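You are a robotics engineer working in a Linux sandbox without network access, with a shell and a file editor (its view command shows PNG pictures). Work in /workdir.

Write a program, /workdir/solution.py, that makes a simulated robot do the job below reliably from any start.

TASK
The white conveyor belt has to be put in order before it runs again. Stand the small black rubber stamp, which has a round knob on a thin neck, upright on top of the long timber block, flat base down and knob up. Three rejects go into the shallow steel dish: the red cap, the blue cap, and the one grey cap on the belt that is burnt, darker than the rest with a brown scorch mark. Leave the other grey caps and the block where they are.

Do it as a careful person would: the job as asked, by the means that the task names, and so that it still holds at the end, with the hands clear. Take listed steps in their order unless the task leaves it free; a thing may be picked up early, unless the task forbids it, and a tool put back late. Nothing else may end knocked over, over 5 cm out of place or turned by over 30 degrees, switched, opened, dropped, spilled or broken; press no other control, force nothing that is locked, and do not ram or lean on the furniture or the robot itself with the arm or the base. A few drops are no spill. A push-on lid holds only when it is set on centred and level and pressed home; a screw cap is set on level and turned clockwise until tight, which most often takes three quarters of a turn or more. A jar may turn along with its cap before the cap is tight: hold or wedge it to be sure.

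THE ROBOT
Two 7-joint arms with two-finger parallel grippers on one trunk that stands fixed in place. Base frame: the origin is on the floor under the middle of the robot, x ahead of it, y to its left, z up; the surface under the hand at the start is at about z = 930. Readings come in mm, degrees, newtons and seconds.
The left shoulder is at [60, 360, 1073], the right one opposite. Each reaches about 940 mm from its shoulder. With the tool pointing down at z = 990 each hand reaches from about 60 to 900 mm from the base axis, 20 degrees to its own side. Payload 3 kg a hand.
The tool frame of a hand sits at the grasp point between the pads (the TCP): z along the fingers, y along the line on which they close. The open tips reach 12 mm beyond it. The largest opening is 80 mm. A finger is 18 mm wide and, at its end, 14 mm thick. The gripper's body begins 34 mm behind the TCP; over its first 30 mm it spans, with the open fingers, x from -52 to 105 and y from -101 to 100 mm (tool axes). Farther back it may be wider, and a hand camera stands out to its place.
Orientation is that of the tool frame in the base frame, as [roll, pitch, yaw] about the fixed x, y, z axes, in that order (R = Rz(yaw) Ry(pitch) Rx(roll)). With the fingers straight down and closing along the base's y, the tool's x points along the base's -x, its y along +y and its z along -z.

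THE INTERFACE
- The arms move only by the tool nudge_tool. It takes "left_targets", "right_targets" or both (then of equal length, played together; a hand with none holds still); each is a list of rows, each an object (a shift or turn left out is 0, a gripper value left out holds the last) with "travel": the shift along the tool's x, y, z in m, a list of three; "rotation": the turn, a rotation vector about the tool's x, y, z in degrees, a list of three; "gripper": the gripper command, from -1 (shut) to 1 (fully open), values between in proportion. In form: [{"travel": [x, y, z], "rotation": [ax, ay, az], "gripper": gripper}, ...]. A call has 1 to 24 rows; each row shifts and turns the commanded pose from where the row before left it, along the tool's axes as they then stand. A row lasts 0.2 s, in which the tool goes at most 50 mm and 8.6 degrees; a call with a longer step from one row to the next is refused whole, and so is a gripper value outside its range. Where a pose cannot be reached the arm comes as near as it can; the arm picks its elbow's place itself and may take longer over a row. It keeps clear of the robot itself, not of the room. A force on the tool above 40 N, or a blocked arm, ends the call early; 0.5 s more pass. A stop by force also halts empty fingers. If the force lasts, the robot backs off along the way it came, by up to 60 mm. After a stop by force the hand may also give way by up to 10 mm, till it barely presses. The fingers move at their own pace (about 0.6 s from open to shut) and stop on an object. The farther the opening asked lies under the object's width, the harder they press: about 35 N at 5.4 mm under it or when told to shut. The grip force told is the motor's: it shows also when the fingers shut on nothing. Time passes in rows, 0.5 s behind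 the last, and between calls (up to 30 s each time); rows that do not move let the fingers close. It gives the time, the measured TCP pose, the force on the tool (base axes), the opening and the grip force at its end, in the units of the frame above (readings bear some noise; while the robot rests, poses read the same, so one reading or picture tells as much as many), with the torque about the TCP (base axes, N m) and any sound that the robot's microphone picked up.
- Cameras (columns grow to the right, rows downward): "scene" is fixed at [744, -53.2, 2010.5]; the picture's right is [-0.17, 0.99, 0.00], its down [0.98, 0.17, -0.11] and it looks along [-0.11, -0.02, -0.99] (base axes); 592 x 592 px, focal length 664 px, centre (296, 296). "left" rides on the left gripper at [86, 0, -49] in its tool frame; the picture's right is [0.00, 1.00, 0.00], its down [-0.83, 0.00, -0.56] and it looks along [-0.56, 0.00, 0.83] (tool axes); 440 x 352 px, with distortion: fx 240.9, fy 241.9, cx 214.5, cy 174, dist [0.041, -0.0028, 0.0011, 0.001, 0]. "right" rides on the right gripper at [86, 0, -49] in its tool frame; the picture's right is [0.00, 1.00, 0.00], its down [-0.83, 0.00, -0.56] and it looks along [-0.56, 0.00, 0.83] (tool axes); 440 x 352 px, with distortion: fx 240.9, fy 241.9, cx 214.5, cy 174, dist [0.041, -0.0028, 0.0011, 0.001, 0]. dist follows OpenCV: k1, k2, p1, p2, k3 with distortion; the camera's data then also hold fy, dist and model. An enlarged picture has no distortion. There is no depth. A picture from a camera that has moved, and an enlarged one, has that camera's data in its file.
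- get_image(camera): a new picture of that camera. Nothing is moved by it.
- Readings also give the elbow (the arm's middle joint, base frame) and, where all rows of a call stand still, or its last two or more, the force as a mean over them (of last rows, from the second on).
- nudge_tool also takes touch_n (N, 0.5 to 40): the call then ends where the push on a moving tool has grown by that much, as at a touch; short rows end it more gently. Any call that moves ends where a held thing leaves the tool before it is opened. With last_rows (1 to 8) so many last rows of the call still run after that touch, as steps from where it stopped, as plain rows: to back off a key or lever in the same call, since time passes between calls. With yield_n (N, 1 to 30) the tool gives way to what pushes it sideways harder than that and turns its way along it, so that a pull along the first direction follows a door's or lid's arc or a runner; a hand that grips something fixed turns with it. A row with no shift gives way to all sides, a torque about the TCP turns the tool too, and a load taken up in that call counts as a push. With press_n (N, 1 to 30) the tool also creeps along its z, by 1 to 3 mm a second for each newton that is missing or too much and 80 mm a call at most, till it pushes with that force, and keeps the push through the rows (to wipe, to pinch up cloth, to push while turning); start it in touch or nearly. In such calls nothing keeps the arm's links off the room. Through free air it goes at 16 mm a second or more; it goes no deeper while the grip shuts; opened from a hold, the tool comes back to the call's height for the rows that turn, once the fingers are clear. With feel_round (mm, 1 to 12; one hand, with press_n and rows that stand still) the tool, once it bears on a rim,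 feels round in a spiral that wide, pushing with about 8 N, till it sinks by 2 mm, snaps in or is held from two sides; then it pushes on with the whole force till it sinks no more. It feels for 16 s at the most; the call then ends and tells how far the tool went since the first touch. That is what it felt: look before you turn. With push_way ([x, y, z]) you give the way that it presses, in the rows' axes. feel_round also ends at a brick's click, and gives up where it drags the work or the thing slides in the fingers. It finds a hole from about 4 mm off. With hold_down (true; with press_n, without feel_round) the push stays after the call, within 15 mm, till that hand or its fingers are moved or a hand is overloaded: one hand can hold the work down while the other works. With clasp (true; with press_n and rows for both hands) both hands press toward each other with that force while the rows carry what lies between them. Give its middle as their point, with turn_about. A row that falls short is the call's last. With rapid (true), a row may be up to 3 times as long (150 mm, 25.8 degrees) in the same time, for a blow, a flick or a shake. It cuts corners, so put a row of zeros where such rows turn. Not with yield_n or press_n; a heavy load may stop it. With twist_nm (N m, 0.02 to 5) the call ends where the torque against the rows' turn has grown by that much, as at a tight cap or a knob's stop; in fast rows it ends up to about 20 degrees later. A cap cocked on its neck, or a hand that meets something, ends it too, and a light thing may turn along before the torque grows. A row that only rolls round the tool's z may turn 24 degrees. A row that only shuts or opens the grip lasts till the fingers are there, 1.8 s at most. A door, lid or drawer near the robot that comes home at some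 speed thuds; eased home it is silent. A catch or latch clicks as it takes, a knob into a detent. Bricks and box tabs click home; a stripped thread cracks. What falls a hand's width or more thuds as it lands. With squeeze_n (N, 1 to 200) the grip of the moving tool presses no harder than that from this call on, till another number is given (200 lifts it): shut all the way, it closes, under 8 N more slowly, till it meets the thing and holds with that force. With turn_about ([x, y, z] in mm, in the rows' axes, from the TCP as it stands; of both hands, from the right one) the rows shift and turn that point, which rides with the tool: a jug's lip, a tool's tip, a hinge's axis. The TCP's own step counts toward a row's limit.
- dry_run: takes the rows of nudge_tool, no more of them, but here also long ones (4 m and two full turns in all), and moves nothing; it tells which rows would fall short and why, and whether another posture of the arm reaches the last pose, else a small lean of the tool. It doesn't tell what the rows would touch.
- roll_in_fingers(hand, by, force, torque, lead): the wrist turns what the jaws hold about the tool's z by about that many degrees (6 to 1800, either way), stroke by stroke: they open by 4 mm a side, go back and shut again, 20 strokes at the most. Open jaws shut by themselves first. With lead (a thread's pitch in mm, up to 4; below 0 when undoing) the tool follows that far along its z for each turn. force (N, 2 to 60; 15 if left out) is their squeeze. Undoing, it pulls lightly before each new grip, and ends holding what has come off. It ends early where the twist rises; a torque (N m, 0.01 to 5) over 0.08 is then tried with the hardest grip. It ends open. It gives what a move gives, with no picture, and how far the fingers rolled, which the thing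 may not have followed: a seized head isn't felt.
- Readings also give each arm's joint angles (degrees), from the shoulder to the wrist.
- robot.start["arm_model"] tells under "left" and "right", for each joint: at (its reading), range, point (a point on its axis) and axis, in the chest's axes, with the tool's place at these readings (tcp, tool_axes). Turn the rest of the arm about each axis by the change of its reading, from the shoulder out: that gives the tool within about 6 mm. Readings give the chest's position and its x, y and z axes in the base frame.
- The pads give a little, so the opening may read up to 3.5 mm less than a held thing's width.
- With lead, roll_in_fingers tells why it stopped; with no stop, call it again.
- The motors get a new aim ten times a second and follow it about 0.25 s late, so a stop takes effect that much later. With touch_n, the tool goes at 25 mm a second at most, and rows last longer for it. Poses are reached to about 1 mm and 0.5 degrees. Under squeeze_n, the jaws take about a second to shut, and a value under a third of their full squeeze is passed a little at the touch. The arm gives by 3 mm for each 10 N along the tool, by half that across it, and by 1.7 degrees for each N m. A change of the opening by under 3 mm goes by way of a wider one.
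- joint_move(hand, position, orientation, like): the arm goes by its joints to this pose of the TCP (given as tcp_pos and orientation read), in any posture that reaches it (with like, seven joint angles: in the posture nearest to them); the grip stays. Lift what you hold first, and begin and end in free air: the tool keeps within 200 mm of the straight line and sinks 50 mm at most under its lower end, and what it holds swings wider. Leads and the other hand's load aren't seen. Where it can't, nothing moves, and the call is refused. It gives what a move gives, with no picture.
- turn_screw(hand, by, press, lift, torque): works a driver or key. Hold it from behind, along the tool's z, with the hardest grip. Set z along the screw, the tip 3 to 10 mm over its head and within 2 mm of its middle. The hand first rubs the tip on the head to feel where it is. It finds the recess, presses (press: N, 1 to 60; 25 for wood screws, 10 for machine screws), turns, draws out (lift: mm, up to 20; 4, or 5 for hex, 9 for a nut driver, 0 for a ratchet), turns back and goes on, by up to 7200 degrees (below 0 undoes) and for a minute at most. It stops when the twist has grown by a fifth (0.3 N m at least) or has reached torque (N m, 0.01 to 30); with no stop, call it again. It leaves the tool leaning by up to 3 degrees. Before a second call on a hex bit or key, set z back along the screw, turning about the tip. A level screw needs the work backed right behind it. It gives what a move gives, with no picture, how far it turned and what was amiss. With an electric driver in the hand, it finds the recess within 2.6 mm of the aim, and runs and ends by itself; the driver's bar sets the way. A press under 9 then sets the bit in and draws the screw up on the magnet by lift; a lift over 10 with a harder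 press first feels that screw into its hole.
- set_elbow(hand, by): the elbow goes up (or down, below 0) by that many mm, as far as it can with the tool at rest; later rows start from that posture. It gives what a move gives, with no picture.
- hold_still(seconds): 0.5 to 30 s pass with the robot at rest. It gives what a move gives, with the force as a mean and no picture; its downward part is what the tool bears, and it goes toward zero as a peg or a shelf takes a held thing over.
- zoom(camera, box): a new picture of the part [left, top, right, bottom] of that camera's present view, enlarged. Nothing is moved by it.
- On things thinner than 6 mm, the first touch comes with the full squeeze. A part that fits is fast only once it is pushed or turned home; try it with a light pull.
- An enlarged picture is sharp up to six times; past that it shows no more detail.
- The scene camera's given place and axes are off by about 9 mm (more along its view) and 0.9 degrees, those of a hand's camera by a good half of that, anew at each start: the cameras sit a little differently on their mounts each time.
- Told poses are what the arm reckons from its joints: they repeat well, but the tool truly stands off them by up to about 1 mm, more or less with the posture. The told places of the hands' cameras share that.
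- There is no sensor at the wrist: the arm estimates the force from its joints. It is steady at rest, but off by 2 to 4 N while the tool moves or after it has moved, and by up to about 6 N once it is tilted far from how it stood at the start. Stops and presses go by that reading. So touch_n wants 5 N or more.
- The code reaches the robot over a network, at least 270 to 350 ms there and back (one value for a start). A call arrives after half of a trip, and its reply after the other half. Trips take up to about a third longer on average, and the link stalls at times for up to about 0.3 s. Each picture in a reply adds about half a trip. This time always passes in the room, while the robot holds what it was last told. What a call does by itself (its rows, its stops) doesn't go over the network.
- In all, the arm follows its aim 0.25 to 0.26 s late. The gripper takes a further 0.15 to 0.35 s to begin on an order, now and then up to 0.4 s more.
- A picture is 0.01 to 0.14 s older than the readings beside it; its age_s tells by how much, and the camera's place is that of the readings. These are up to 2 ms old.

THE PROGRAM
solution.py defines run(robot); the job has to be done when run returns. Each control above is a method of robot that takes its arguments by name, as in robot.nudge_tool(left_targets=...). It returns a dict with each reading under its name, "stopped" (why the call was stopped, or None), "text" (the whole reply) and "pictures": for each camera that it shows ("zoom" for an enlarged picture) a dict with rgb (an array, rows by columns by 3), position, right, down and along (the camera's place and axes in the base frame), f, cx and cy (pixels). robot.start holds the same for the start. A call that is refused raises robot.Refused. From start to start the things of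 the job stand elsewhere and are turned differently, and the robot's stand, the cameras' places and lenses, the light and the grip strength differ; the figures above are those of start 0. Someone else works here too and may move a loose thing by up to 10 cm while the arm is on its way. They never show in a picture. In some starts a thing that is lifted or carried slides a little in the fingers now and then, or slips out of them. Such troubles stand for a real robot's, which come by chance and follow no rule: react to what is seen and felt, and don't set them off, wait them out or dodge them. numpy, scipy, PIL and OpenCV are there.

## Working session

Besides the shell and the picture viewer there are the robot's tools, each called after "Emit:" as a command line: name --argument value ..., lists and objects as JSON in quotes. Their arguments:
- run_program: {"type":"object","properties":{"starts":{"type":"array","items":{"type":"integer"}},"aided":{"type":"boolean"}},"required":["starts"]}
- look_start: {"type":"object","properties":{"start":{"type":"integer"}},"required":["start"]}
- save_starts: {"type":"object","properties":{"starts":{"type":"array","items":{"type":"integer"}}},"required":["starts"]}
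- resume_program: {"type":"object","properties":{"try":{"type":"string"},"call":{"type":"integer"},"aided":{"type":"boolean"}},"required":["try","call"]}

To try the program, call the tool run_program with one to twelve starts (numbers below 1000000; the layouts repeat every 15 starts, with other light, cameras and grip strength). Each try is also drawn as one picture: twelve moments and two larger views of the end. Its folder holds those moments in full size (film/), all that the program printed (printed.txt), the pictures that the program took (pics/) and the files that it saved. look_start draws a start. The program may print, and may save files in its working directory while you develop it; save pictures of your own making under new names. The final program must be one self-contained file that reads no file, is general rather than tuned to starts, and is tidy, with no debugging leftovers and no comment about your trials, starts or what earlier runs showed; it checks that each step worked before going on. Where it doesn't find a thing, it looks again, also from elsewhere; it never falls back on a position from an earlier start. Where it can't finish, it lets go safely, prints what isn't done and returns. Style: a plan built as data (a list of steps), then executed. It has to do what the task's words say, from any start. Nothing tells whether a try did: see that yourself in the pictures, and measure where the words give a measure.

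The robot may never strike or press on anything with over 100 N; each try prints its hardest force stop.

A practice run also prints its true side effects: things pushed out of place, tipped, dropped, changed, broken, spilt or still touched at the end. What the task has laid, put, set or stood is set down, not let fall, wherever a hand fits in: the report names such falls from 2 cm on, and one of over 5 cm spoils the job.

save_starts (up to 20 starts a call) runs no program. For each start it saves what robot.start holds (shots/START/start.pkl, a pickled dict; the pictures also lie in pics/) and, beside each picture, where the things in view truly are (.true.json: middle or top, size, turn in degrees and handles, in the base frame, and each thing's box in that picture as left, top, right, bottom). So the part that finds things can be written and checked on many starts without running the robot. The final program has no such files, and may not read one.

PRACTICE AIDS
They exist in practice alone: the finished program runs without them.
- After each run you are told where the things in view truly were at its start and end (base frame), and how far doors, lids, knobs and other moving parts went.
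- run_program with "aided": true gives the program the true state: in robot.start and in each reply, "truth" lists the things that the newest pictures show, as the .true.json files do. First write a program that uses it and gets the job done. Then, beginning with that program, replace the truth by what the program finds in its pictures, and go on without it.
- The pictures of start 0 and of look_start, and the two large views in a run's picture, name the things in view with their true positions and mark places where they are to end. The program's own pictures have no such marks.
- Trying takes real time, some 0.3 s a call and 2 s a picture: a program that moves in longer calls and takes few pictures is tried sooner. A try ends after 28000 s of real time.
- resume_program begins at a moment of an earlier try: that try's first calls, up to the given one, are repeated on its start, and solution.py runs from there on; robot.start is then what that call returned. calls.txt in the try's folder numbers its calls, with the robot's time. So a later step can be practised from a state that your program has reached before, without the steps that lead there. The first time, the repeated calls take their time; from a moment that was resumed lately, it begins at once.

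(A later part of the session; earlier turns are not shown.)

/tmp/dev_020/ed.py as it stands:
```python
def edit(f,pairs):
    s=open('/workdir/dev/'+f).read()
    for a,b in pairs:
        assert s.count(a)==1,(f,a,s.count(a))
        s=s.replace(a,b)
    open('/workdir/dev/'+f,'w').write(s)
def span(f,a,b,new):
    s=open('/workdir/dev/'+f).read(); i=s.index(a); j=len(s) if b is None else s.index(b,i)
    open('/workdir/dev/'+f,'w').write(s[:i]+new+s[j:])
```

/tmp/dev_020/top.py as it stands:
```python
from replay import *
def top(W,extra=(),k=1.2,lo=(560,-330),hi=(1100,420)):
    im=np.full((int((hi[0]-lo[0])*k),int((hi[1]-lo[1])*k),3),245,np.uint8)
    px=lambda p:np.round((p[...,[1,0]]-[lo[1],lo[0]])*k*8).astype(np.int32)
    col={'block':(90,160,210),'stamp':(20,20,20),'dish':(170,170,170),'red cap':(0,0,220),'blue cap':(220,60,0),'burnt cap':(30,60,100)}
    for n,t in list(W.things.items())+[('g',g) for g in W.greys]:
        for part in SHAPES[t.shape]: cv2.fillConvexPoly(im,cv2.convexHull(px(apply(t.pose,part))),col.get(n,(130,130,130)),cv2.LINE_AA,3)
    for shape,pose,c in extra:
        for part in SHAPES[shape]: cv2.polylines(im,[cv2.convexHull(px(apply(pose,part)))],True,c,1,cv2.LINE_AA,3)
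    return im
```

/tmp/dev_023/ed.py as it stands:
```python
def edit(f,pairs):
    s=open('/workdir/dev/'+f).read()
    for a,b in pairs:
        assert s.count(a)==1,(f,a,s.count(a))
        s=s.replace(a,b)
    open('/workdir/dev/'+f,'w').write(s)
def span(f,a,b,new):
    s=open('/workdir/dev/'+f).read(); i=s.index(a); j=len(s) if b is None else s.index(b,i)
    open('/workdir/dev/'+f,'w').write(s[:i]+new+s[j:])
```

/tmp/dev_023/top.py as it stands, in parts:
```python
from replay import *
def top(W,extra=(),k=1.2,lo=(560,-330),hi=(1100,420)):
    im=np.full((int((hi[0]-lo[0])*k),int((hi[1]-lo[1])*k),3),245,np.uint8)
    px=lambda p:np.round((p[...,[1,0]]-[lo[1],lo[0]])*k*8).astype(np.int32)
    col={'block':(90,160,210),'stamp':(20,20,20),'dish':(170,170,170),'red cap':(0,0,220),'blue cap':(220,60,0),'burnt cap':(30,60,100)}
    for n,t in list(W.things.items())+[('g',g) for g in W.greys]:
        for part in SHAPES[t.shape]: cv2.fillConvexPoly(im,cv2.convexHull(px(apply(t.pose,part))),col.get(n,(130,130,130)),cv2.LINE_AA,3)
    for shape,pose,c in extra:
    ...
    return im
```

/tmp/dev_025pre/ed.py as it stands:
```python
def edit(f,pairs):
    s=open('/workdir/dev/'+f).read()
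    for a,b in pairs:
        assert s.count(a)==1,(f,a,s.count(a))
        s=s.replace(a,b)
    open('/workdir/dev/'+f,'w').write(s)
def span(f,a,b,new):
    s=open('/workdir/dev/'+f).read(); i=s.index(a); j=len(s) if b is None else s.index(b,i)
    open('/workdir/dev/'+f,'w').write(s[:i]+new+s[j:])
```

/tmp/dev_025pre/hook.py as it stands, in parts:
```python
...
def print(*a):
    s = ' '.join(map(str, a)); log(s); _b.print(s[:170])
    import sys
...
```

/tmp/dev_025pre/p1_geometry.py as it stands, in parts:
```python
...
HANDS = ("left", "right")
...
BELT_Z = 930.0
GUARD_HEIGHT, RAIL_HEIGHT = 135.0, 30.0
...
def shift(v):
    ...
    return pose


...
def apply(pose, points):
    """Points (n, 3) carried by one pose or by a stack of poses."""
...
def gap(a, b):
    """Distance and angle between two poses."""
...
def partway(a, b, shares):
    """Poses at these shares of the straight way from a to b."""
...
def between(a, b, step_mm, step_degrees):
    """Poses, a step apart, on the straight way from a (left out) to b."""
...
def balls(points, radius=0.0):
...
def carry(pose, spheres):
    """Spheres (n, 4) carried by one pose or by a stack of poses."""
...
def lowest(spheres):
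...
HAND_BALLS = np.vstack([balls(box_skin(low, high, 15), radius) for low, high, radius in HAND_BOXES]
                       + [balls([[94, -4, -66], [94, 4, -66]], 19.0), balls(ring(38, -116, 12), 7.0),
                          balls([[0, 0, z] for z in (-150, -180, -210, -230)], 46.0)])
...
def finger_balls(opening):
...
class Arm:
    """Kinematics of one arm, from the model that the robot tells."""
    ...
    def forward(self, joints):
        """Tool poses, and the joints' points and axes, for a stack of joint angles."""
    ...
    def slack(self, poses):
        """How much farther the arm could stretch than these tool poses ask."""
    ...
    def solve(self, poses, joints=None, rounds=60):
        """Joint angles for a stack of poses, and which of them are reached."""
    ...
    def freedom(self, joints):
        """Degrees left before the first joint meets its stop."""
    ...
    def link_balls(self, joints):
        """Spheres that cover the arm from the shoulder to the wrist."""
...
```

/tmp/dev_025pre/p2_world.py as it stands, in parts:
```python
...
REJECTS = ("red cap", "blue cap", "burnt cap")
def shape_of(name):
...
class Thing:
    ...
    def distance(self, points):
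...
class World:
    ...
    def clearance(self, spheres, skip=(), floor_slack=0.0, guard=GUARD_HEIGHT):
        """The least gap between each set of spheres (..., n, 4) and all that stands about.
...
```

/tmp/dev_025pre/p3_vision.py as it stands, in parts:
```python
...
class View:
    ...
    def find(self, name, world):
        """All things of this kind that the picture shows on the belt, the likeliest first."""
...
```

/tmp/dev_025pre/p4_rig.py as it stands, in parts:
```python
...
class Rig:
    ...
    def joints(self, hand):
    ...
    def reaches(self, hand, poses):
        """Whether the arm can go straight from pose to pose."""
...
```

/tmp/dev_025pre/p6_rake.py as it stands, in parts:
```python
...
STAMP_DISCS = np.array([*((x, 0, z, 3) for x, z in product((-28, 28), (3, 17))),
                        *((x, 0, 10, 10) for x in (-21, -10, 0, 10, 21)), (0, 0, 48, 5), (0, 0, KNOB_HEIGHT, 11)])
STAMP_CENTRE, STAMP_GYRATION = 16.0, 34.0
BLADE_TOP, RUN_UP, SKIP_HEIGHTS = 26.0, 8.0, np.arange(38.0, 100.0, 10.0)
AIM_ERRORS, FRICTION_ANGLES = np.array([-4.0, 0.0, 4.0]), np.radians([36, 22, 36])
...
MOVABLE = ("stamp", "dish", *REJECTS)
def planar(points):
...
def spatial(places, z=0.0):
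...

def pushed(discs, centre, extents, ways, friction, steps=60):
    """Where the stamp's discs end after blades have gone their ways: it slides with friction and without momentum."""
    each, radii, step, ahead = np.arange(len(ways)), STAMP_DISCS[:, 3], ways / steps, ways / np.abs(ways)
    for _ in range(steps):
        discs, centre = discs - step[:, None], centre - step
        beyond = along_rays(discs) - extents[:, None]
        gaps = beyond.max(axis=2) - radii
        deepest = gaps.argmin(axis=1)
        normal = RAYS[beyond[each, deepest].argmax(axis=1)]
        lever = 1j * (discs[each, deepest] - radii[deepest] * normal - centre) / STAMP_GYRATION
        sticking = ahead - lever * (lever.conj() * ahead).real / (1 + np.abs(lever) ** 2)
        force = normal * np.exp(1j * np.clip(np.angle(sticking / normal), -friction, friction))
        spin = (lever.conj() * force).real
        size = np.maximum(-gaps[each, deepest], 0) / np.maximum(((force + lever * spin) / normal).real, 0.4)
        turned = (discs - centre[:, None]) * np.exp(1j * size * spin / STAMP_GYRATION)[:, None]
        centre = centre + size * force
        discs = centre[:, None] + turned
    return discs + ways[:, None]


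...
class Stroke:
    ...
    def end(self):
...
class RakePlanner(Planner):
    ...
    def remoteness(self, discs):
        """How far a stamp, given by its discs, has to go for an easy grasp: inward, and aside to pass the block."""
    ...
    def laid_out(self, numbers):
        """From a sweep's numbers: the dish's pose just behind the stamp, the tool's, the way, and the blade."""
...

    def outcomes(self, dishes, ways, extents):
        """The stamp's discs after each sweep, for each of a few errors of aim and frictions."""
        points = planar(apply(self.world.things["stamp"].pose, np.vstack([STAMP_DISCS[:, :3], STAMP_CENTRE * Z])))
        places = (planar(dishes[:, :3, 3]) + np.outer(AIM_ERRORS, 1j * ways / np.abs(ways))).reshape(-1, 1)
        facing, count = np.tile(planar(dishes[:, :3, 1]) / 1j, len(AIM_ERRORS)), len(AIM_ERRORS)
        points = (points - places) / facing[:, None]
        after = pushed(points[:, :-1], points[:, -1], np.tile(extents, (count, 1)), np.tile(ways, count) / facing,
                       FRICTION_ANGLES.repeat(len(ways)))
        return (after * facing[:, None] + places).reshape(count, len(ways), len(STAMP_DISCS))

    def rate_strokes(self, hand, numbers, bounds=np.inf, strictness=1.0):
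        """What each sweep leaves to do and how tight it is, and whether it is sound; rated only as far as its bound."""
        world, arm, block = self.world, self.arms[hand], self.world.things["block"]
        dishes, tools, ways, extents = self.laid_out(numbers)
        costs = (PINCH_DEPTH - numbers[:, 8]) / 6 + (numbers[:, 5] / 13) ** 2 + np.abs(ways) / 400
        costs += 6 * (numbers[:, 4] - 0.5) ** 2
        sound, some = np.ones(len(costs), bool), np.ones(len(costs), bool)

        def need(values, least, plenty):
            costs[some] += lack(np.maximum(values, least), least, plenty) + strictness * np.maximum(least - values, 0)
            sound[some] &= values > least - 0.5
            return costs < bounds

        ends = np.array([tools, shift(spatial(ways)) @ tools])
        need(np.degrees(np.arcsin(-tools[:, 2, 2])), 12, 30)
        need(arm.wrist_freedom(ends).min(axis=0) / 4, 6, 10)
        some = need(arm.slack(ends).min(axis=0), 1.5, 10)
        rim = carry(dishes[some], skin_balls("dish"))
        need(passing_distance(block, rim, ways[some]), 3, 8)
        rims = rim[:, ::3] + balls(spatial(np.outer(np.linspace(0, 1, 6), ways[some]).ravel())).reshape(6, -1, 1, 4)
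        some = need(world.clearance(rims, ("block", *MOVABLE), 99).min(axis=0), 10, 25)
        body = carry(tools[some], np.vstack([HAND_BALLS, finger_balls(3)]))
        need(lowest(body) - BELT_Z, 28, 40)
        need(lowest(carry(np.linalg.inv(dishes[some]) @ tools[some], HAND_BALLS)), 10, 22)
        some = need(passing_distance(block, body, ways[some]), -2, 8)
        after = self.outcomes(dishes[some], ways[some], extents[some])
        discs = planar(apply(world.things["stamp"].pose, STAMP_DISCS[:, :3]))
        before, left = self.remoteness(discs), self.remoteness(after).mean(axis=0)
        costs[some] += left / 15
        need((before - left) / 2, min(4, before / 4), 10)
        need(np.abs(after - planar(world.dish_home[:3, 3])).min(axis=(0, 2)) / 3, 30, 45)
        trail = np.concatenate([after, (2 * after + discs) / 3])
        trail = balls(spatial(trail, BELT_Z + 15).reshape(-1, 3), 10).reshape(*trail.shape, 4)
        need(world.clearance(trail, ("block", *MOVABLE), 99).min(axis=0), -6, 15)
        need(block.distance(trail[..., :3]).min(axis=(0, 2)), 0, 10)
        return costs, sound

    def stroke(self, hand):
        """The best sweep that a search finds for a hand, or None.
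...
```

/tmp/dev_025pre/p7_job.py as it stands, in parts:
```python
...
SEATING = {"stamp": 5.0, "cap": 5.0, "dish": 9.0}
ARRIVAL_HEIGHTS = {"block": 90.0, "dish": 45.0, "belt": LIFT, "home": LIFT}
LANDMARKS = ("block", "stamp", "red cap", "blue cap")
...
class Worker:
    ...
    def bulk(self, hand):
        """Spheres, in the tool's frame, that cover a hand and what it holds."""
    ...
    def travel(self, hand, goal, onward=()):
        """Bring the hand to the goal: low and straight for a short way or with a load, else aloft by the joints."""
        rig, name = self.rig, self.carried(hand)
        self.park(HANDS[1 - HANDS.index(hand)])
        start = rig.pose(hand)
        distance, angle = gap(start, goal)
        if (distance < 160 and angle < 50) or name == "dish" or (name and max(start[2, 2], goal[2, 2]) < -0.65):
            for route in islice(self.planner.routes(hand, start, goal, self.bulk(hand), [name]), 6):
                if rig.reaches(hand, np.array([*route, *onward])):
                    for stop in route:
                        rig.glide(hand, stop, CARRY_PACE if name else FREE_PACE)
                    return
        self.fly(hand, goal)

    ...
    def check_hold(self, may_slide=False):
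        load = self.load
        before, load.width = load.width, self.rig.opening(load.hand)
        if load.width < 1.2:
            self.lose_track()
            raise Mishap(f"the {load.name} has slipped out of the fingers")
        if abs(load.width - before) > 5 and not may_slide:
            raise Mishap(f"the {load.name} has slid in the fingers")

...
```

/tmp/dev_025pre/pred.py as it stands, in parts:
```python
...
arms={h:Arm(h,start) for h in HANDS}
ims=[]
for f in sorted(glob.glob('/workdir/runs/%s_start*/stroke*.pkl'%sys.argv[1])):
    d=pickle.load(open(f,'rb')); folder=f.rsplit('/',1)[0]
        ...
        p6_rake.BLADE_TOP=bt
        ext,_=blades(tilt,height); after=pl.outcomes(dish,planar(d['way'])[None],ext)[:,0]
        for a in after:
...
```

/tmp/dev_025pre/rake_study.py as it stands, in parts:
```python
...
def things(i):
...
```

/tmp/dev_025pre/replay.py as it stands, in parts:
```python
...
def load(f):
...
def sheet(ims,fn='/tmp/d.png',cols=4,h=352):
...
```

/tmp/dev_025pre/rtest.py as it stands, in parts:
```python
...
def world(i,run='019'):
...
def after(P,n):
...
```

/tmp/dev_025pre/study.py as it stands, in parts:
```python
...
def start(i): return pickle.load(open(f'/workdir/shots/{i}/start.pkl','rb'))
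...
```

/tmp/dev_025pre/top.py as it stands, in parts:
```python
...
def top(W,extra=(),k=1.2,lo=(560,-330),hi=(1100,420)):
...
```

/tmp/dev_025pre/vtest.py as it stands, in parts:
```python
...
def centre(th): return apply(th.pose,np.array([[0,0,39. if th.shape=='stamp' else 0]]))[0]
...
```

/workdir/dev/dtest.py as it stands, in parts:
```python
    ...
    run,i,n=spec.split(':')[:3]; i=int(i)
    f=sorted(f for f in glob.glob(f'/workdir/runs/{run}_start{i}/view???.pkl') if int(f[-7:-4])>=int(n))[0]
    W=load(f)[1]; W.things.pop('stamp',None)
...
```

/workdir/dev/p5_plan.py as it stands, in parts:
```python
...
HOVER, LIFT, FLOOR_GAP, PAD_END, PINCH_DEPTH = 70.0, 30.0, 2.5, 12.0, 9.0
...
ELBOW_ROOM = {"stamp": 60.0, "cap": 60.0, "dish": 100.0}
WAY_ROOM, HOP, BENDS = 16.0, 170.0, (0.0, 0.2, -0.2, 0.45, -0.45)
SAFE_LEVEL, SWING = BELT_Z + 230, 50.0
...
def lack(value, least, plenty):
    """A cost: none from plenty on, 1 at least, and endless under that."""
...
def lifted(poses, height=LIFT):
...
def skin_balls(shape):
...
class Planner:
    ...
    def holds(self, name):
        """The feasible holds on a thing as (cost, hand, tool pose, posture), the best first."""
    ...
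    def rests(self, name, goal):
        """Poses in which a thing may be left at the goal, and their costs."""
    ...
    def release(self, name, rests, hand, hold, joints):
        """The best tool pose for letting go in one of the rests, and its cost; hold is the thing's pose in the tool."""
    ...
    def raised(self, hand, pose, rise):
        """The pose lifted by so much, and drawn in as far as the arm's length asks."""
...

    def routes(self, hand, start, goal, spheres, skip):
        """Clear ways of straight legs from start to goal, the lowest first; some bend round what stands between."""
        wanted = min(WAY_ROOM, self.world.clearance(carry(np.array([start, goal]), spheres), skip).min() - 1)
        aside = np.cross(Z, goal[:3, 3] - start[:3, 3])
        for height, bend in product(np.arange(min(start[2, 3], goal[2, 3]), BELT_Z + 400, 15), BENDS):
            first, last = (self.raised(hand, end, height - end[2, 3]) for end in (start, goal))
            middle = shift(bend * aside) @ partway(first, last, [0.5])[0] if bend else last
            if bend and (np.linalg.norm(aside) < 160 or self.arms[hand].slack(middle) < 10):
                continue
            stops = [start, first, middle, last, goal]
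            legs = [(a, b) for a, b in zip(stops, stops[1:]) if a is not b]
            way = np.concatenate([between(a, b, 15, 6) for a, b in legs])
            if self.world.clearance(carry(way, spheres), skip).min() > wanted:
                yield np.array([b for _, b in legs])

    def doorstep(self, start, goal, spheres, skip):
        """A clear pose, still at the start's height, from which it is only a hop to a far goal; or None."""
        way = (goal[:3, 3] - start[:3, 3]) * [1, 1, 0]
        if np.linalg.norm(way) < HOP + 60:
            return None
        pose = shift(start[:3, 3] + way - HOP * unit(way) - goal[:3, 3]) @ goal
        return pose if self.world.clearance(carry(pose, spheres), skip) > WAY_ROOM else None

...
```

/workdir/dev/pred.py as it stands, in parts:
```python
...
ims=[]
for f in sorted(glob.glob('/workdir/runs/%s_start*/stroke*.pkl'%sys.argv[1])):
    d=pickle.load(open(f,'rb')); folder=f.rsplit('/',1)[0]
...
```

```bash
cd /workdir/dev; cat study.py | head -20; cat > v_tmp.py <<'EOF'
from top import *
from study import start
def pose(r,h):
    p=shift(r[h+'_tcp_pos']); p[:3,:3]=Rotation.from_euler('xyz',r[h+'_orientation'],degrees=True).as_matrix(); return p
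out=[]
for d in sorted(glob.glob('/workdir/runs/02[45]_start*')):
    i=int(d.split('start')[1]); arms={h:Arm(h,start(i%15)) for h in HANDS}
    tr=pickle.load(open(d+'/trace.pkl','rb'))
    for (n0,_,a),(n,name,b) in zip(tr,tr[1:]):
        if name!='nudge_tool': continue
        for h in HANDS:
            A,B=pose(a,h),pose(b,h)
            if gap(A,B)[1]>35:
                j=np.array(a[h+'_joint angles'])[None]
                for p in between(A,B,60,15): j,ok=arms[h].solve(p[None],j,15)
                jt=np.array(b[h+'_joint angles'])[None]
                L,Lt=arms[h].link_balls(j)[0],arms[h].link_balls(jt)[0]
                out.append([i,n,*gap(A,B),-B[2,2],ok[0],np.abs(j-jt).max(),lowest(L[5:]),lowest(Lt[5:]),b[h+'_elbow'][2]])
o=np.array(out); print(len(o)); print(np.percentile(o[:,6],[50,90,100]),np.percentile(o[:,8]-o[:,7],[0,5,50,95,100]),o[:,9].min(),o[:,5].mean())
print(o[np.argsort(o[:,8]-o[:,7])[:12]])
EOF
OMP_NUM_THREADS=1 ./py v_tmp.py
```

```text
import sys; sys.path.insert(0,'/workdir/dev')
import pickle,json,time
from p1_geometry import *
def start(i): return pickle.load(open(f'/workdir/shots/{i}/start.pkl','rb'))
def truth(i): return json.load(open(f'/workdir/shots/{i}/pics/000_scene.true.json'))['things']
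def tcp(r,h):
    T=shift(r[h+'_tcp_pos']); T[:3,:3]=Rotation.from_euler('xyz',r[h+'_orientation'],degrees=True).as_matrix(); return T
if __name__=='__main__':
    s=start(0)
    for h in HANDS:
        a=Arm(h,s); print(a.span,a.wrist_aside,a.wrist_behind)
        for i in (1,2,3):
            r=start(i); T=a.forward(np.array([r[h+'_joint angles']]))[0][0]; print(gap(T,tcp(r,h)))
        rng=np.random.default_rng(0); n=1000
        P=shift(np.c_[rng.uniform(450,950,n),a.side*rng.uniform(-50,450,n),rng.uniform(940,1200,n)])@turn(Z,rng.uniform(-60,60,n))@turn(Y,-rng.uniform(-20,80,n))@DOWN@turn(Z,rng.uniform(0,360,n))
        t=time.time(); q,ok=a.solve(P); sl=a.slack(P); print(time.time()-t, ok[sl>5].mean(), ok[(sl>1)&(sl<10)].mean(), ok[sl<-1].mean())
        bad=(~ok)&(sl>5); print(np.round(q[bad][:8]))
120
[0.8 2.4 3.5] [-1.2 -0.8 -0.   0.6  1.3] 1151.0 1.0
[[ 145.    85.   242.7  131.7    0.9    1.     3.4 1070.1 1068.9 1311.9]
 [ 148.   155.   598.1   97.4    0.6    1.     0.6 1157.6 1156.5 1304.9]
 [ 145.   210.   546.2  100.2    1.     1.     1.6 1133.2 1132.1 1248.8]
 [ 141.   138.   261.1  120.3    0.8    1.     1.4 1084.  1082.9 1242.1]
 [ 115.   152.   191.3  107.2    0.8    1.     3.5 1206.6 1205.6 1324.9]
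 [ 140.   106.   162.6   72.1    0.8    1.     1.1 1127.4 1126.4 1304.9]
 [ 130.    84.   241.3  132.6    0.9    1.     1.9 1070.7 1069.9 1312.9]
 [ 109.   129.   418.4   40.     1.     1.     2.1 1240.2 1239.3 1385.2]
 [ 106.   262.   163.9  100.2    1.     1.     0.9 1163.  1162.2 1319. ]
 [ 146.   393.   217.9   59.3    1.     1.     0.3 1138.6 1138.  1352.1]
 [ 143.   152.   176.6   39.7    1.     1.     1.1 1117.4 1116.8 1337.1]
 [ 111.   107.   257.7  120.3    0.8    1.     1.  1085.6 1085.  1240.1]]
```

```bash
cd /workdir/dev; cat > v_tmp.py <<'EOF'
from top import *
import re,collections
ch=collections.defaultdict(list)
for d in sorted(glob.glob('/workdir/runs/02[345]_start*')):
    tr=pickle.load(open(d+'/trace.pkl','rb'))
    log=[l.rstrip().split(': ',1) for l in open(d+'/log.txt') if re.match(r'\d+: ',l)]
    cur=None
    for n,t in log:
        n=int(n)
        if t.startswith('take'): w=t.split(); name=w[1]; h='left' if 'left' in w else 'right'
        if t.startswith('  held'): cur=n
        if cur and (t.startswith('  let go') or 'lost' in t or 'slipped' in t):
            ws=np.array([r[h+'_width'] for m,_,r in tr if cur-1<=m<=n]); ws=ws[ws>1]
            if len(ws) and np.ptp(ws)>0.9: ch[name if name in('stamp','dish') else 'cap'].append((d[-12:],cur,ws[np.r_[True,np.abs(np.diff(ws))>0.3]].tolist(),t[:30]))
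            cur=None
for k,v in ch.items():
    print(k,len(v))
    for x in v: print('   ',*x)
EOF
OMP_NUM_THREADS=1 ./py v_tmp.py
```

```text
cap 16
    /023_start40 56 [34.9, 38.2]   let go burnt cap [0.2 0.4 5.
    /023_start43 295 [39.2, 38.5]   let go blue cap [0.  0.6 1. 
    /023_start43 761 [39.6, 38.2, 37.8]   let go blue cap [0.2 0.1 3.6
    /023_start43 905 [40.0, 38.2]   let go blue cap [-0.3  0.5 -
    024_start106 213 [39.6, 38.1]   let go red cap [ 0.3 -0.3 -1
    024_start106 259 [37.7, 27.8, 3.3]   let go burnt cap [-0.5  0.8 
    024_start112 107 [37.8, 26.1]   let go blue cap [ 0.4  0.2 1
    024_start112 146 [39.4, 37.8]   let go blue cap [ 0.6  0.8 -
    024_start115 56 [37.3, 35.3]   let go burnt cap [ 0.2 -0.5 
    024_start115 226 [39.2, 38.3]   let go blue cap [ 0.8  0.6 -
    024_start115 250 [38.0, 35.5]   let go burnt cap [0.1 0.2 6.
    024_start130 55 [35.8, 34.8]   let go burnt cap [-0.5  0.1 
    024_start130 181 [39.3, 38.7, 38.0]   let go blue cap [-0.3  0.1 -
    /024_start91 155 [39.8, 38.2]   let go blue cap [ 0.5  0.  -
    /024_start91 343 [38.4, 35.4]   let go burnt cap [-0.1 -0.1 
    025_start140 363 [38.4, 35.4]   let go burnt cap [ 0.5  0.3 
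dish 7
    /023_start43 148 [3.6, 3.2, 2.5]   let go dish [ 0.6  0.9 10.5]
    /023_start46 141 [5.1, 3.8]   let go dish [-0.6 -0.5 19.7]
    /023_start80 135 [4.0, 3.6, 3.0, 2.6]   let go dish [0.8 0.2 9.7] 2.
    024_start106 76 [3.7, 4.1, 3.7, 2.6]   let go dish [-0.5  0.1  5.8]
    /024_start91 77 [4.6, 4.1]   let go dish [ 0.2  0.4 18.8]
    /024_start91 175 [3.2, 2.5, 3.7, 2.3]   let go dish [-1.1 -0.7 27.7]
    025_start140 147 [4.2, 2.7] Trying to stand the stamp on t
stamp 1
    025_start146 59 [28.9, 25.7] Trying to stand the stamp on t
```

```bash
cd /workdir/dev; cat rtest.py; cat > /tmp/e.py <<'EOF'
import sys; sys.path.insert(0,'/workdir/dev')
from ed import *
edit('p5_plan.py',[("""    def doorstep(self, start, goal, spheres, skip):
""","""    def spares_arm(self, hand, joints, stops):
        \"\"\"Whether the arm's links stay clear as it follows the tool from a posture straight from stop to stop.\"\"\"
        arm, postures = self.arms[hand], [joints]
        stops = [arm.forward(joints[None])[0][0], *stops]
        for pose in np.concatenate([between(a, b, 60, 15) for a, b in zip(stops, stops[1:])]):
            postures.append(arm.solve(pose[None], postures[-1], 15)[0][0])
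        room = self.world.clearance(arm.link_balls(np.array(postures)), guard=RAIL_HEIGHT)
        return room.min() > min(room[0], 0) - 5

    def doorstep(self, start, goal, spheres, skip):
""")])
edit('p7_job.py',[("""        if (distance < 160 and angle < 50) or name == "dish" or (name and max(start[2, 2], goal[2, 2]) < -0.65):
            for route in islice(self.planner.routes(hand, start, goal, self.bulk(hand), [name]), 6):
                if rig.reaches(hand, np.array([*route, *onward])):
""","""        if name or (distance < 160 and angle < 50):
            for route in islice(self.planner.routes(hand, start, goal, self.bulk(hand), [name]), 6):
                stops = np.array([*route, *onward])
                if self.planner.spares_arm(hand, rig.joints(hand), stops) and rig.reaches(hand, stops):
"""),
("""ARRIVAL_HEIGHTS = {"block": 90.0,""","""SLIDES = {"stamp": 2.0, "cap": 5.0, "dish": 5.0}
ARRIVAL_HEIGHTS = {"block": LIFT,"""),
("abs(load.width - before) > 5 and","abs(load.width - before) > SLIDES[shape_of(load.name)] and")])
EOF
python3 /tmp/e.py
cat > ctest.py <<'EOF'
from top import *
from study import start
import re
def pose(r,h):
    p=shift(r[h+'_tcp_pos']); p[:3,:3]=Rotation.from_euler('xyz',r[h+'_orientation'],degrees=True).as_matrix(); return p
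def follow(arm,j,stops):
    stops=[arm.forward(j[None])[0][0],*stops]; ok=True; fr=999; jump=0
    for p in np.concatenate([between(a,b,30,6) for a,b in zip(stops,stops[1:])]):
        j2,r=arm.solve(p[None],j,25); ok&=r[0]; jump=max(jump,np.abs(j2[0]-j).max()); j=j2[0]; fr=min(fr,arm.freedom(j))
    return ok,fr,jump
for d in sorted(glob.glob('/workdir/runs/%s_start*'%sys.argv[1])):
    i=int(d.split('start')[1]); arms={h:Arm(h,start(i%15)) for h in HANDS}
    tr={n:r for n,_,r in pickle.load(open(d+'/trace.pkl','rb'))}
    log=[l.rstrip().split(': ',1) for l in open(d+'/log.txt') if re.match(r'\d+: ',l)]
    for n,t in log:
        n=int(n)
        if t.startswith('take'): w=t.split(); name=w[1]; h='left' if 'left' in w else 'right'; goal=w[-2]
        if t.startswith('  held') and name=='stamp':
            f=[f for f in sorted(glob.glob(d+'/view???.pkl')) if int(f[-7:-4])<n][-1]
            v,W,_=load(f); s=v.find('stamp',W)
            if s: W.things['stamp']=s[0]
            P=RakePlanner(arms,W); A=pose(tr[n],h); j=np.array(tr[n][h+'_joint angles'])
            hold=np.linalg.inv(pose(tr[n-1],h))@W.things['stamp'].pose
            rel,c=P.release('stamp',P.rests('stamp',goal),h,hold,j)
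            if not np.isfinite(c): print(d[-12:],n,'no release'); continue
            hov=P.raised(h,rel,ARRIVAL_HEIGHTS[goal]); bulk=np.vstack([HAND_BALLS,finger_balls(29),carry(hold,skin_balls('stamp'))])
            out=[]; t0=time.time()
            for route in islice(P.routes(h,A,hov,bulk,['stamp']),6):
                stops=np.array([*route,lifted(rel),rel]); a=P.spares_arm(h,j,stops); ok,fr,jump=follow(arms[h],j,stops)
                out.append('%d legs z%.0f %s%s fr%.0f j%.0f'%(len(route),route[:,2,3].max()-930,'' if a else 'LINK ','' if ok else 'SHORT',fr,jump))
                if a and ok: break
            else: out.append('FLY')
            print(d[-12:],n,goal,'gap %.0f %.0f down %.2f'%(*gap(A,rel),-rel[2,2]),out[-2:],len(out),'%.1fs'%(time.time()-t0),flush=True)
EOF
(OMP_NUM_THREADS=1 ./py ctest.py 024 > /tmp/c24.txt &  OMP_NUM_THREADS=1 ./py ctest.py 025 > /tmp/c25.txt; wait); cat /tmp/c24.txt /tmp/c25.txt
```

```text
from top import *
from study import start
def world(i,run='019'):
    return load(sorted(f for f in glob.glob(f'/workdir/runs/{run}_start{i}/view*.pkl') if int(f[-7:-4])>47)[0])[1]
def after(P,n):
    st=P.world.things['stamp']; D,T,w,e=P.laid_out(n[None]); o=P.outcomes(D,w,e)[:,0]; b=planar(apply(st.pose,STAMP_DISCS[:,:3]))
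    return [shift(spatial(a[6]))@turn(Z,np.angle((a[-1]-a[6])/(b[-1]-b[6]),True))@shift(-spatial(b[6]))@st.pose for a in o], D[0]
if __name__=='__main__':
  ims=[]
  for i in map(int,sys.argv[3:]):
    W=world(i); P=RakePlanner({h:Arm(h,start(i%15)) for h in HANDS},W)
    P.chance=np.random.default_rng(int(time.time()*1000))
    for k in range(int(sys.argv[2])):
        t=time.time(); hand=min(HANDS,key=lambda h:np.linalg.norm(W.things['stamp'].place-P.arms[h].shoulder)); s=P.stroke(hand)
        if s is None:
            print(i,'none %.0fs'%(time.time()-t)); ims.append(top(W,k=0.9,lo=(700,-260),hi=(1110,320))); break
        p,D=after(P,P.last[0]); im=top(W,[('dish',D,(0,160,0)),('dish',shift(s.way)@D,(0,160,0)),('stamp',p[0],(0,0,255)),('stamp',p[1],(255,0,255)),('stamp',p[2],(255,0,0))],k=0.9,lo=(700,-260),hi=(1110,320))
        T=s.start; q=((T[[1,0],3]-[-260,700])*0.9).astype(int); r=(((T[:3,3]-80*T[:3,2])[[1,0]]-[-260,700])*0.9).astype(int); cv2.line(im,tuple(map(int,q)),tuple(map(int,r)),(255,0,0),2); ims.append(im)
        W.things['stamp'].pose=p[P.chance.integers(3)]; keep=dict(W.things); [W.things.pop(n,None) for n in ('dish',*REJECTS)]; h=P.holds('stamp'); W.things.update(keep)
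        print(i,hand[0],'%.1f'%P.last[1],'sl %.1f skip %.0f'%(P.arms[hand].slack(s.start),s.skip),np.round(P.last[0]*[1,1,1,1,100,1,1,1,1,10]).astype(int),'->',*[q[:2,3].round().astype(int) for q in p],'hold',h and (round(float(h[0][0]),1),h[0][1][0]),'%.0fs'%(time.time()-t),flush=True)
        if h: break
  sheet(ims,sys.argv[1],cols=4,h=300)
024_start105 56 block gap 160 180 down 0.11 ['3 legs z241 LINK SHORT fr2 j15', 'FLY'] 7 0.8s
024_start106 105 belt gap 329 120 down 0.91 ['1 legs z50  fr43 j12'] 1 0.0s
024_start106 145 belt gap 136 20 down 1.00 ['1 legs z47  fr56 j6'] 1 0.0s
024_start106 165 block gap 393 92 down 0.21 ['3 legs z184  fr50 j12'] 1 0.1s
024_start107 57 block gap 161 159 down 0.00 ['3 legs z247 LINK SHORT fr2 j14', 'FLY'] 7 1.0s
024_start108 56 block gap 161 166 down 0.31 ['2 legs z182  fr41 j8'] 1 0.1s
024_start109 55 block gap 153 159 down -0.00 ['2 legs z184  fr58 j5'] 1 0.1s
024_start110 86 belt gap 259 20 down 0.91 ['1 legs z50  fr45 j11'] 1 0.0s
024_start110 107 block gap 262 120 down 0.50 ['3 legs z182  fr32 j5'] 1 0.1s
024_start111 55 block gap 159 94 down 0.41 ['2 legs z183  fr62 j6'] 1 0.1s
024_start112 58 block gap 162 152 down 0.41 ['2 legs z183  fr45 j6'] 1 0.1s
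024_start115 172 block gap 175 91 down 0.10 ['2 legs z184  fr31 j8'] 1 0.1s
024_start118 134 belt gap 509 80 down 0.91 ['4 legs z77  fr39 j17'] 1 0.1s
024_start118 157 block gap 308 149 down -0.00 ['3 legs z183 LINK SHORT fr2 j27', 'FLY'] 7 0.9s
024_start130 102 belt gap 294 20 down 0.91 ['1 legs z50  fr46 j10'] 1 0.0s
024_start130 130 block gap 317 116 down 0.41 ['3 legs z183  fr28 j8'] 1 0.1s
/024_start91 234 belt gap 141 1 down 0.95 ['1 legs z47  fr40 j9'] 1 0.0s
/024_start91 254 block gap 365 90 down 0.21 ['3 legs z184  fr52 j11'] 1 0.1s
/024_start91 269 block gap 325 104 down 0.31 ['3 legs z182  fr48 j11'] 1 0.1s
025_start136 105 belt gap 249 100 down 0.87 ['2 legs z47  fr39 j8'] 1 0.0s
025_start136 132 block gap 300 104 down 0.59 ['3 legs z183  fr50 j5'] 1 0.1s
025_start136 171 block gap 274 104 down 0.41 ['3 legs z183  fr46 j7'] 1 0.1s
025_start137 125 block gap 159 93 down 0.21 ['2 legs z183  fr47 j5'] 1 0.1s
025_start138 56 block gap 162 166 down 0.30 ['2 legs z184  fr41 j8'] 1 0.1s
025_start140 228 block gap 322 125 down 0.41 ['3 legs z183  fr36 j10'] 1 0.1s
025_start140 242 block gap 320 122 down 0.41 ['3 legs z183  fr36 j11'] 1 0.1s
025_start141 85 block gap 225 94 down 0.41 ['3 legs z184  fr59 j6'] 1 0.1s
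025_start142 55 block gap 161 152 down 0.40 ['2 legs z183  fr45 j7'] 1 0.1s
025_start143 76 block gap 159 159 down 0.21 ['2 legs z183  fr45 j4'] 1 0.1s
025_start144 57 block gap 164 94 down 0.21 ['2 legs z184  fr49 j5'] 1 0.1s
025_start144 73 block gap 177 97 down 0.31 ['2 legs z183  fr47 j4'] 1 0.1s
025_start145 159 block gap 214 141 down 0.41 ['3 legs z183  fr37 j6'] 1 0.1s
025_start146 59 block gap 156 173 down 0.21 ['3 legs z243 SHORT fr2 j17', 'FLY'] 7 0.9s
025_start148 185 belt gap 448 60 down 0.95 ['4 legs z64  fr50 j6'] 1 0.1s
025_start148 208 block gap 267 115 down 0.31 ['3 legs z183  fr57 j6'] 1 0.1s
025_start149 55 block gap 161 97 down 0.31 ['2 legs z183  fr45 j4'] 1 0.1s
```

```bash
cd /workdir/dev; cat > /tmp/e.py <<'EOF'
import sys; sys.path.insert(0,'/workdir/dev')
from ed import *
s=open('/workdir/dev/p5_plan.py').read()
a=s.index("    def routes(self"); b=s.index("    def spares_arm")
s=s[:a]+'''    def routes(self, hand, start, goal, spheres, skip):
        """Clear ways of straight legs from start to goal, the lowest first; some bend round what stands between.

        Halfway through a wide turn the tool faces as the joints would have it, so that the wrist is not wound up.
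        """
        arm, ends = self.arms[hand], np.array([start, goal])
        wanted = min(WAY_ROOM, self.world.clearance(carry(ends, spheres), skip).min() - 1)
        aside, wide = np.cross(Z, goal[:3, 3] - start[:3, 3]), gap(start, goal)[1] > WIDE_TURN
        facing = arm.forward(arm.solve(ends)[0].mean(axis=0)[None])[0][0] if wide else partway(start, goal, [0.5])[0]
        for height, bend in product(np.arange(ends[:, 2, 3].min(), BELT_Z + 400, 15), BENDS):
            first, last = (self.raised(hand, end, height - end[2, 3]) for end in ends)
            middle = shift((first[:3, 3] + last[:3, 3]) / 2 + bend * aside - facing[:3, 3]) @ facing
            if bend and (np.linalg.norm(aside) < 160 or arm.slack(middle) < 10):
                continue
            stops = [start, first, *([middle] if bend or wide else []), last, goal]
            legs = [(a, b) for a, b in zip(stops, stops[1:]) if not np.array_equal(a, b)] or [(start, goal)]
            way = np.concatenate([between(a, b, 15, 6) for a, b in legs])
            if self.world.clearance(carry(way, spheres), skip).min() > wanted:
                yield np.array([b for _, b in legs])

'''+s[b:]
s=s.replace("WAY_ROOM, HOP, BENDS = 16.0, 170.0, (","WAY_ROOM, HOP, WIDE_TURN, BENDS = 16.0, 170.0, 140.0, (")
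open('/workdir/dev/p5_plan.py','w').write(s)
EOF
python3 /tmp/e.py
(OMP_NUM_THREADS=1 ./py ctest.py 024 > /tmp/c24.txt &  OMP_NUM_THREADS=1 ./py ctest.py 025 > /tmp/c25.txt; wait); cat /tmp/c24.txt /tmp/c25.txt | awk '$6>135'; OMP_NUM_THREADS=1 ./py ctest.py 023
```

```text
024_start105 56 block gap 160 180 down 0.11 ['3 legs z183  fr48 j5'] 1 0.1s
024_start107 57 block gap 161 159 down 0.00 ['4 legs z232 SHORT fr2 j17', 'FLY'] 7 2.0s
024_start108 56 block gap 161 166 down 0.31 ['3 legs z182  fr40 j9'] 1 0.1s
024_start109 55 block gap 153 159 down -0.00 ['3 legs z184  fr65 j4'] 1 0.1s
024_start112 58 block gap 162 152 down 0.41 ['3 legs z183  fr45 j7'] 1 0.1s
024_start118 157 block gap 308 149 down -0.00 ['3 legs z183  fr21 j4'] 1 0.2s
025_start138 56 block gap 162 166 down 0.30 ['3 legs z184  fr40 j9'] 1 0.1s
025_start142 55 block gap 161 152 down 0.40 ['3 legs z183  fr44 j7'] 1 0.1s
025_start143 76 block gap 159 159 down 0.21 ['3 legs z183  fr45 j4'] 1 0.1s
025_start145 159 block gap 214 141 down 0.41 ['3 legs z183  fr36 j6'] 1 0.1s
025_start146 59 block gap 156 173 down 0.21 ['3 legs z183  fr26 j5'] 1 0.1s
/023_start31 110 belt gap 239 80 down 0.91 ['3 legs z65  fr47 j7'] 1 0.0s
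/023_start31 132 block gap 400 100 down 0.21 ['3 legs z183  fr50 j10'] 1 0.1s
/023_start35 87 belt gap 282 60 down 0.91 ['1 legs z49  fr47 j9'] 1 0.0s
/023_start35 108 block gap 268 123 down 0.50 ['3 legs z183  fr32 j4'] 1 0.1s
/023_start43 188 belt gap 393 60 down 0.95 ['4 legs z61  fr41 j9'] 1 0.1s
/023_start43 211 block gap 282 152 down 0.11 ['3 legs z183  fr26 j4'] 1 0.2s
/023_start46 203 belt gap 202 60 down 0.91 ['1 legs z50  fr48 j8'] 1 0.0s
/023_start46 222 block gap 231 92 down 0.21 ['3 legs z182  fr48 j6'] 1 0.1s
/023_start46 259 block gap 436 93 down 0.31 ['3 legs z183  fr48 j11'] 1 0.1s
/023_start50 87 belt gap 245 20 down 0.91 ['1 legs z50  fr48 j8'] 1 0.0s
/023_start50 128 block gap 281 116 down 0.50 ['3 legs z183  fr31 j5'] 1 0.1s
/023_start80 170 belt gap 238 20 down 0.92 ['1 legs z46  fr49 j7'] 1 0.0s
/023_start80 191 block gap 251 113 down 0.50 ['3 legs z183  fr31 j4'] 1 0.1s
/023_start85 109 belt gap 194 1 down 0.80 ['1 legs z54  fr26 j7'] 1 0.0s
/023_start85 132 block gap 188 104 down 0.21 ['2 legs z183  fr11 j6'] 1 0.0s
```

```bash
cd /workdir/dev; cat > /tmp/e.py <<'EOF'
import sys; sys.path.insert(0,'/workdir/dev')
from ed import *
edit('p5_plan.py',[("""        wanted = min(WAY_ROOM, self.world.clearance(carry(ends, spheres), skip).min() - 1)
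""","""        tightest = self.world.clearance(carry(ends, spheres), skip).min() - 1
"""),
("""            legs = [(a, b) for a, b in zip(stops, stops[1:]) if not np.array_equal(a, b)] or [(start, goal)]
            way = np.concatenate([between(a, b, 15, 6) for a, b in legs])
            if self.world.clearance(carry(way, spheres), skip).min() > wanted:
                yield np.array([b for _, b in legs])
""","""            legs = [between(a, b, 15, 6) for a, b in zip(stops, stops[1:])]
            steps = np.arange(sum(map(len, legs[1:-1])))
            from_ends = np.pad(np.minimum(steps + 1, steps[::-1]), (len(legs[0]), len(legs[-1])))
            room = self.world.clearance(carry(np.concatenate(legs), spheres), skip)
            if np.all(room > np.minimum(tightest + 3 * from_ends, WAY_ROOM)):
                yield np.array(stops[1:])
""")])
edit('p6_rake.py',[('''def pushed(discs, centre, extents, ways, friction, steps=60):
    """Where the stamp's discs end after blades have gone their ways: it slides with friction and without momentum."""
    each, radii, step, ahead = np.arange(len(ways)), STAMP_DISCS[:, 3], ways / steps, ways / np.abs(ways)
    for _ in range(steps):
''','''def pushed(discs, centre, extents, ways, friction, steps=60):
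    """The stamp's discs, step by step, as blades go their ways: it slides with friction and without momentum."""
    each, radii, step, ahead = np.arange(len(ways)), STAMP_DISCS[:, 3], ways / steps, ways / np.abs(ways)
    for count in range(1, steps + 1):
'''),
('''        discs = centre[:, None] + turned
    return discs + ways[:, None]
''','''        discs = centre[:, None] + turned
        yield discs + count * step[:, None]
'''),
('''    def outcomes(self, dishes, ways, extents):
        """The stamp's discs after each sweep, for each of a few errors of aim and frictions."""
''','''    def trails(self, dishes, ways, extents):
        """The stamp's discs after each fifth of each sweep, for each of a few errors of aim and frictions."""
'''),
('''        after = pushed(points[:, :-1], points[:, -1], np.tile(extents, (count, 1)), np.tile(ways, count) / facing,
                       FRICTION_ANGLES.repeat(len(ways)))
        return (after * facing[:, None] + places).reshape(count, len(ways), len(STAMP_DISCS))
''','''        steps = list(pushed(points[:, :-1], points[:, -1], np.tile(extents, (count, 1)), np.tile(ways, count) / facing,
                            FRICTION_ANGLES.repeat(len(ways))))
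        return (np.array(steps[11::12]) * facing[:, None] + places).reshape(5, count, len(ways), len(STAMP_DISCS))

    def room_along(self, places, radii):
        """The least gap to what has to stay put, for each sweep's discs (..., sweeps, discs) on the belt."""
        spheres = np.concatenate([spatial(places, BELT_Z + 15), np.broadcast_to(radii, places.shape)[..., None]], -1)
        return self.world.clearance(spheres, ("block", *MOVABLE), 99).min(axis=tuple(range(places.ndim - 2)))
'''),
('''        def need(values, least, plenty):
            costs[some] += lack(np.maximum(values, least), least, plenty) + strictness * np.maximum(least - values, 0)
''','''        def need(values, least, plenty, weight=1.0):
            costs[some] += weight * lack(np.maximum(values, least), least, plenty)
            costs[some] += strictness * np.maximum(least - values, 0)
'''),
('''        some = need(world.clearance(rims, ("block", *MOVABLE), 99).min(axis=0), 10, 25)
''','''        some = need(world.clearance(rims, ("block", *MOVABLE), 99).min(axis=0), 10, 35, 4)
        lane = planar(discs_middle) + np.outer(ways[some], np.linspace(0.2, 1, 5))
        some = need(self.room_along(lane, LANE_RADIUS), -45, 25, 8)
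'''),
('''        after = self.outcomes(dishes[some], ways[some], extents[some])
        discs = planar(apply(world.things["stamp"].pose, STAMP_DISCS[:, :3]))
        before, left = self.remoteness(discs), self.remoteness(after).mean(axis=0)
''','''        trails = self.trails(dishes[some], ways[some], extents[some])
        before, left = self.remoteness(discs), self.remoteness(trails[-1]).mean(axis=0)
'''),
('''np.abs(after - planar(world.dish_home''','''np.abs(trails[-1] - planar(world.dish_home'''),
('''        trail = np.concatenate([after, (2 * after + discs) / 3])
        trail = balls(spatial(trail, BELT_Z + 15).reshape(-1, 3), 10).reshape(*trail.shape, 4)
        need(world.clearance(trail, ("block", *MOVABLE), 99).min(axis=0), -6, 15)
        need(block.distance(trail[..., :3]).min(axis=(0, 2)), 0, 10)
''','''        need(self.room_along(trails, STAMP_DISCS[:, 3]), -6, 50, 12)
        need(block.distance(spatial(trails[2:], BELT_Z + 15)).min(axis=(0, 1, 3)), 0, 10)
'''),
('''        dishes, tools, ways, extents = self.laid_out(numbers)
        costs = (PINCH''','''        discs = planar(apply(world.things["stamp"].pose, STAMP_DISCS[:, :3]))
        dishes, tools, ways, extents = self.laid_out(numbers)
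        costs = (PINCH'''),
("planar(discs_middle) +","discs.mean() +"),
("STAMP_CENTRE, STAMP_GYRATION = 16.0, 34.0","STAMP_CENTRE, STAMP_GYRATION, LANE_RADIUS = 16.0, 34.0, 60.0"),
])
EOF
python3 /tmp/e.py; sed -i 's/P.outcomes(D,w,e)\[:,0\]/P.trails(D,w,e)[-1][:,0]/' rtest.py; sed -i "s/pl.outcomes(dish,planar(d\['way'\])\[None\],ext)\[:,0\]/pl.trails(dish,planar(d['way'])[None],ext)[-1][:,0]/" pred.py
cat > stest.py <<'EOF'
from rtest import *
ims=[]
for spec in sys.argv[2:]:
    run,i,k=spec.split(':'); i=int(i); folder=f'/workdir/runs/{run}_start{i}'
    d=pickle.load(open(sorted(glob.glob(folder+'/stroke*.pkl'))[int(k)],'rb'))
    W=load([f for f in sorted(glob.glob(folder+'/view???.pkl')) if int(f[-7:-4])<d['n0']][-1])[1]; W.things={n:Thing(**t) for n,t in d['things'].items()}
    P=RakePlanner({h:Arm(h,start(i%15)) for h in HANDS},W); P.chance=np.random.default_rng(int(time.time()*1000))
    for k in range(4):
        t=time.time(); near,far=sorted(HANDS,key=lambda h:np.linalg.norm(W.things['stamp'].place-P.arms[h].shoulder)); opts=[]
        for h in (near,near,far):
            s=P.stroke(h)
            if s: opts.append((s.cost,s,P.last[0]))
        kw=dict(k=0.8,lo=(680,-330),hi=(1130,350))
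        if not opts: print(spec,'none'); ims.append(top(W,**kw)); break
        c,s,n=min(opts,key=lambda o:o[0]); p,D=after(P,n); D_,T,w,e=P.laid_out(n[None]); room=P.room_along(P.trails(D_,w,e),STAMP_DISCS[:,3])[0]
        im=top(W,[('dish',D,(0,160,0)),('dish',shift(s.way)@D,(0,160,0)),('stamp',p[0],(0,0,255)),('stamp',p[1],(255,0,255)),('stamp',p[2],(255,0,0))],**kw); cv2.putText(im,'%s #%d %s'%(spec,k,s.hand),(3,14),0,0.5,(0,0,0)); ims.append(im)
        W.things['stamp'].pose=p[P.chance.integers(3)]; keep=dict(W.things); [W.things.pop(n,None) for n in ('dish',*REJECTS)]; h=P.holds('stamp'); W.things.update(keep)
        print(spec,k,s.hand[0],[round(float(o[0]),1) for o in opts],'room %.0f sl %.1f'%(room,P.arms[s.hand].slack(s.start)),np.round(n*[1,1,1,1,100,1,1,1,1,10]).astype(int),'hold',h and (round(float(h[0][0]),1),h[0][1][0]),'%.0fs'%(time.time()-t),flush=True)
        if h: break
sheet(ims,sys.argv[1],cols=4,h=300)
EOF
export OMP_NUM_THREADS=1; (./py stest.py /tmp/a.png 025:145:1 025:145:0 024:115:0 > /tmp/s1.txt 2>&1 & ./py stest.py /tmp/b.png 025:136:0 025:140:0 025:148:0 023:40:1 > /tmp/s2.txt 2>&1; wait); cat /tmp/s1.txt /tmp/s2.txt
```

```text
025:145:1 0 r [25.6, 16.4, 21.0] room 56 sl 3.1 [-172  174 -201   98    0   15   91   36    2    2] hold [] 51s
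025:145:1 1 r [0.9, 0.8, 1.4] room 103 sl 11.0 [-148  110 -223   70   30    5   81   35    9   -7] hold (0.2, 'r') 36s
025:145:0 0 l [16.8, 16.3] room 50 sl 1.5 [240 238 136  92  57  15 100  30   3  -9] hold [] 59s
025:145:0 1 r [2.5, 2.5, 11.9] room 50 sl 5.0 [-145  168 -132  100   60    6  246  -29    9    0] hold (0.1, 'r') 52s
024:115:0 0 l [17.1, 16.1] room 56 sl 1.5 [240 228 133  88  54  14  99  25   2  -4] hold [] 47s
024:115:0 1 r [0.7, 0.7, 9.6] room 65 sl 23.7 [-173  152 -185  100   50    5  123   36    9  -10] hold (0.6, 'r') 45s
025:136:0 0 l [9.7, 9.8] room 103 sl 1.5 [223 272 117  80  57  15  92  23   2  -5] hold (0.5, 'r') 45s
025:140:0 0 l [4.3, 4.3] room 103 sl 6.5 [243 340 133  82  41   7  95  31   9  -9] hold (0.9, 'r') 44s
025:148:0 0 l [1.1, 1.3, 8.6] room 103 sl 9.5 [ 91 237 191  52  53   9 222   0   9   9] hold (0.6, 'l') 55s
023:40:1 0 r [5.4, 15.7] room 79 sl 9.9 [-174  221 -196  100   47   15  111   31    9   10] hold (4.4, 'r') 58s
```

```bash
cd /workdir/dev; ./py -c "
import cv2,numpy as np
a,b=cv2.imread('/tmp/a.png'),cv2.imread('/tmp/b.png'); cv2.imwrite('/tmp/d.png',np.vstack([a,b]))"
```

```text
(no output)
```

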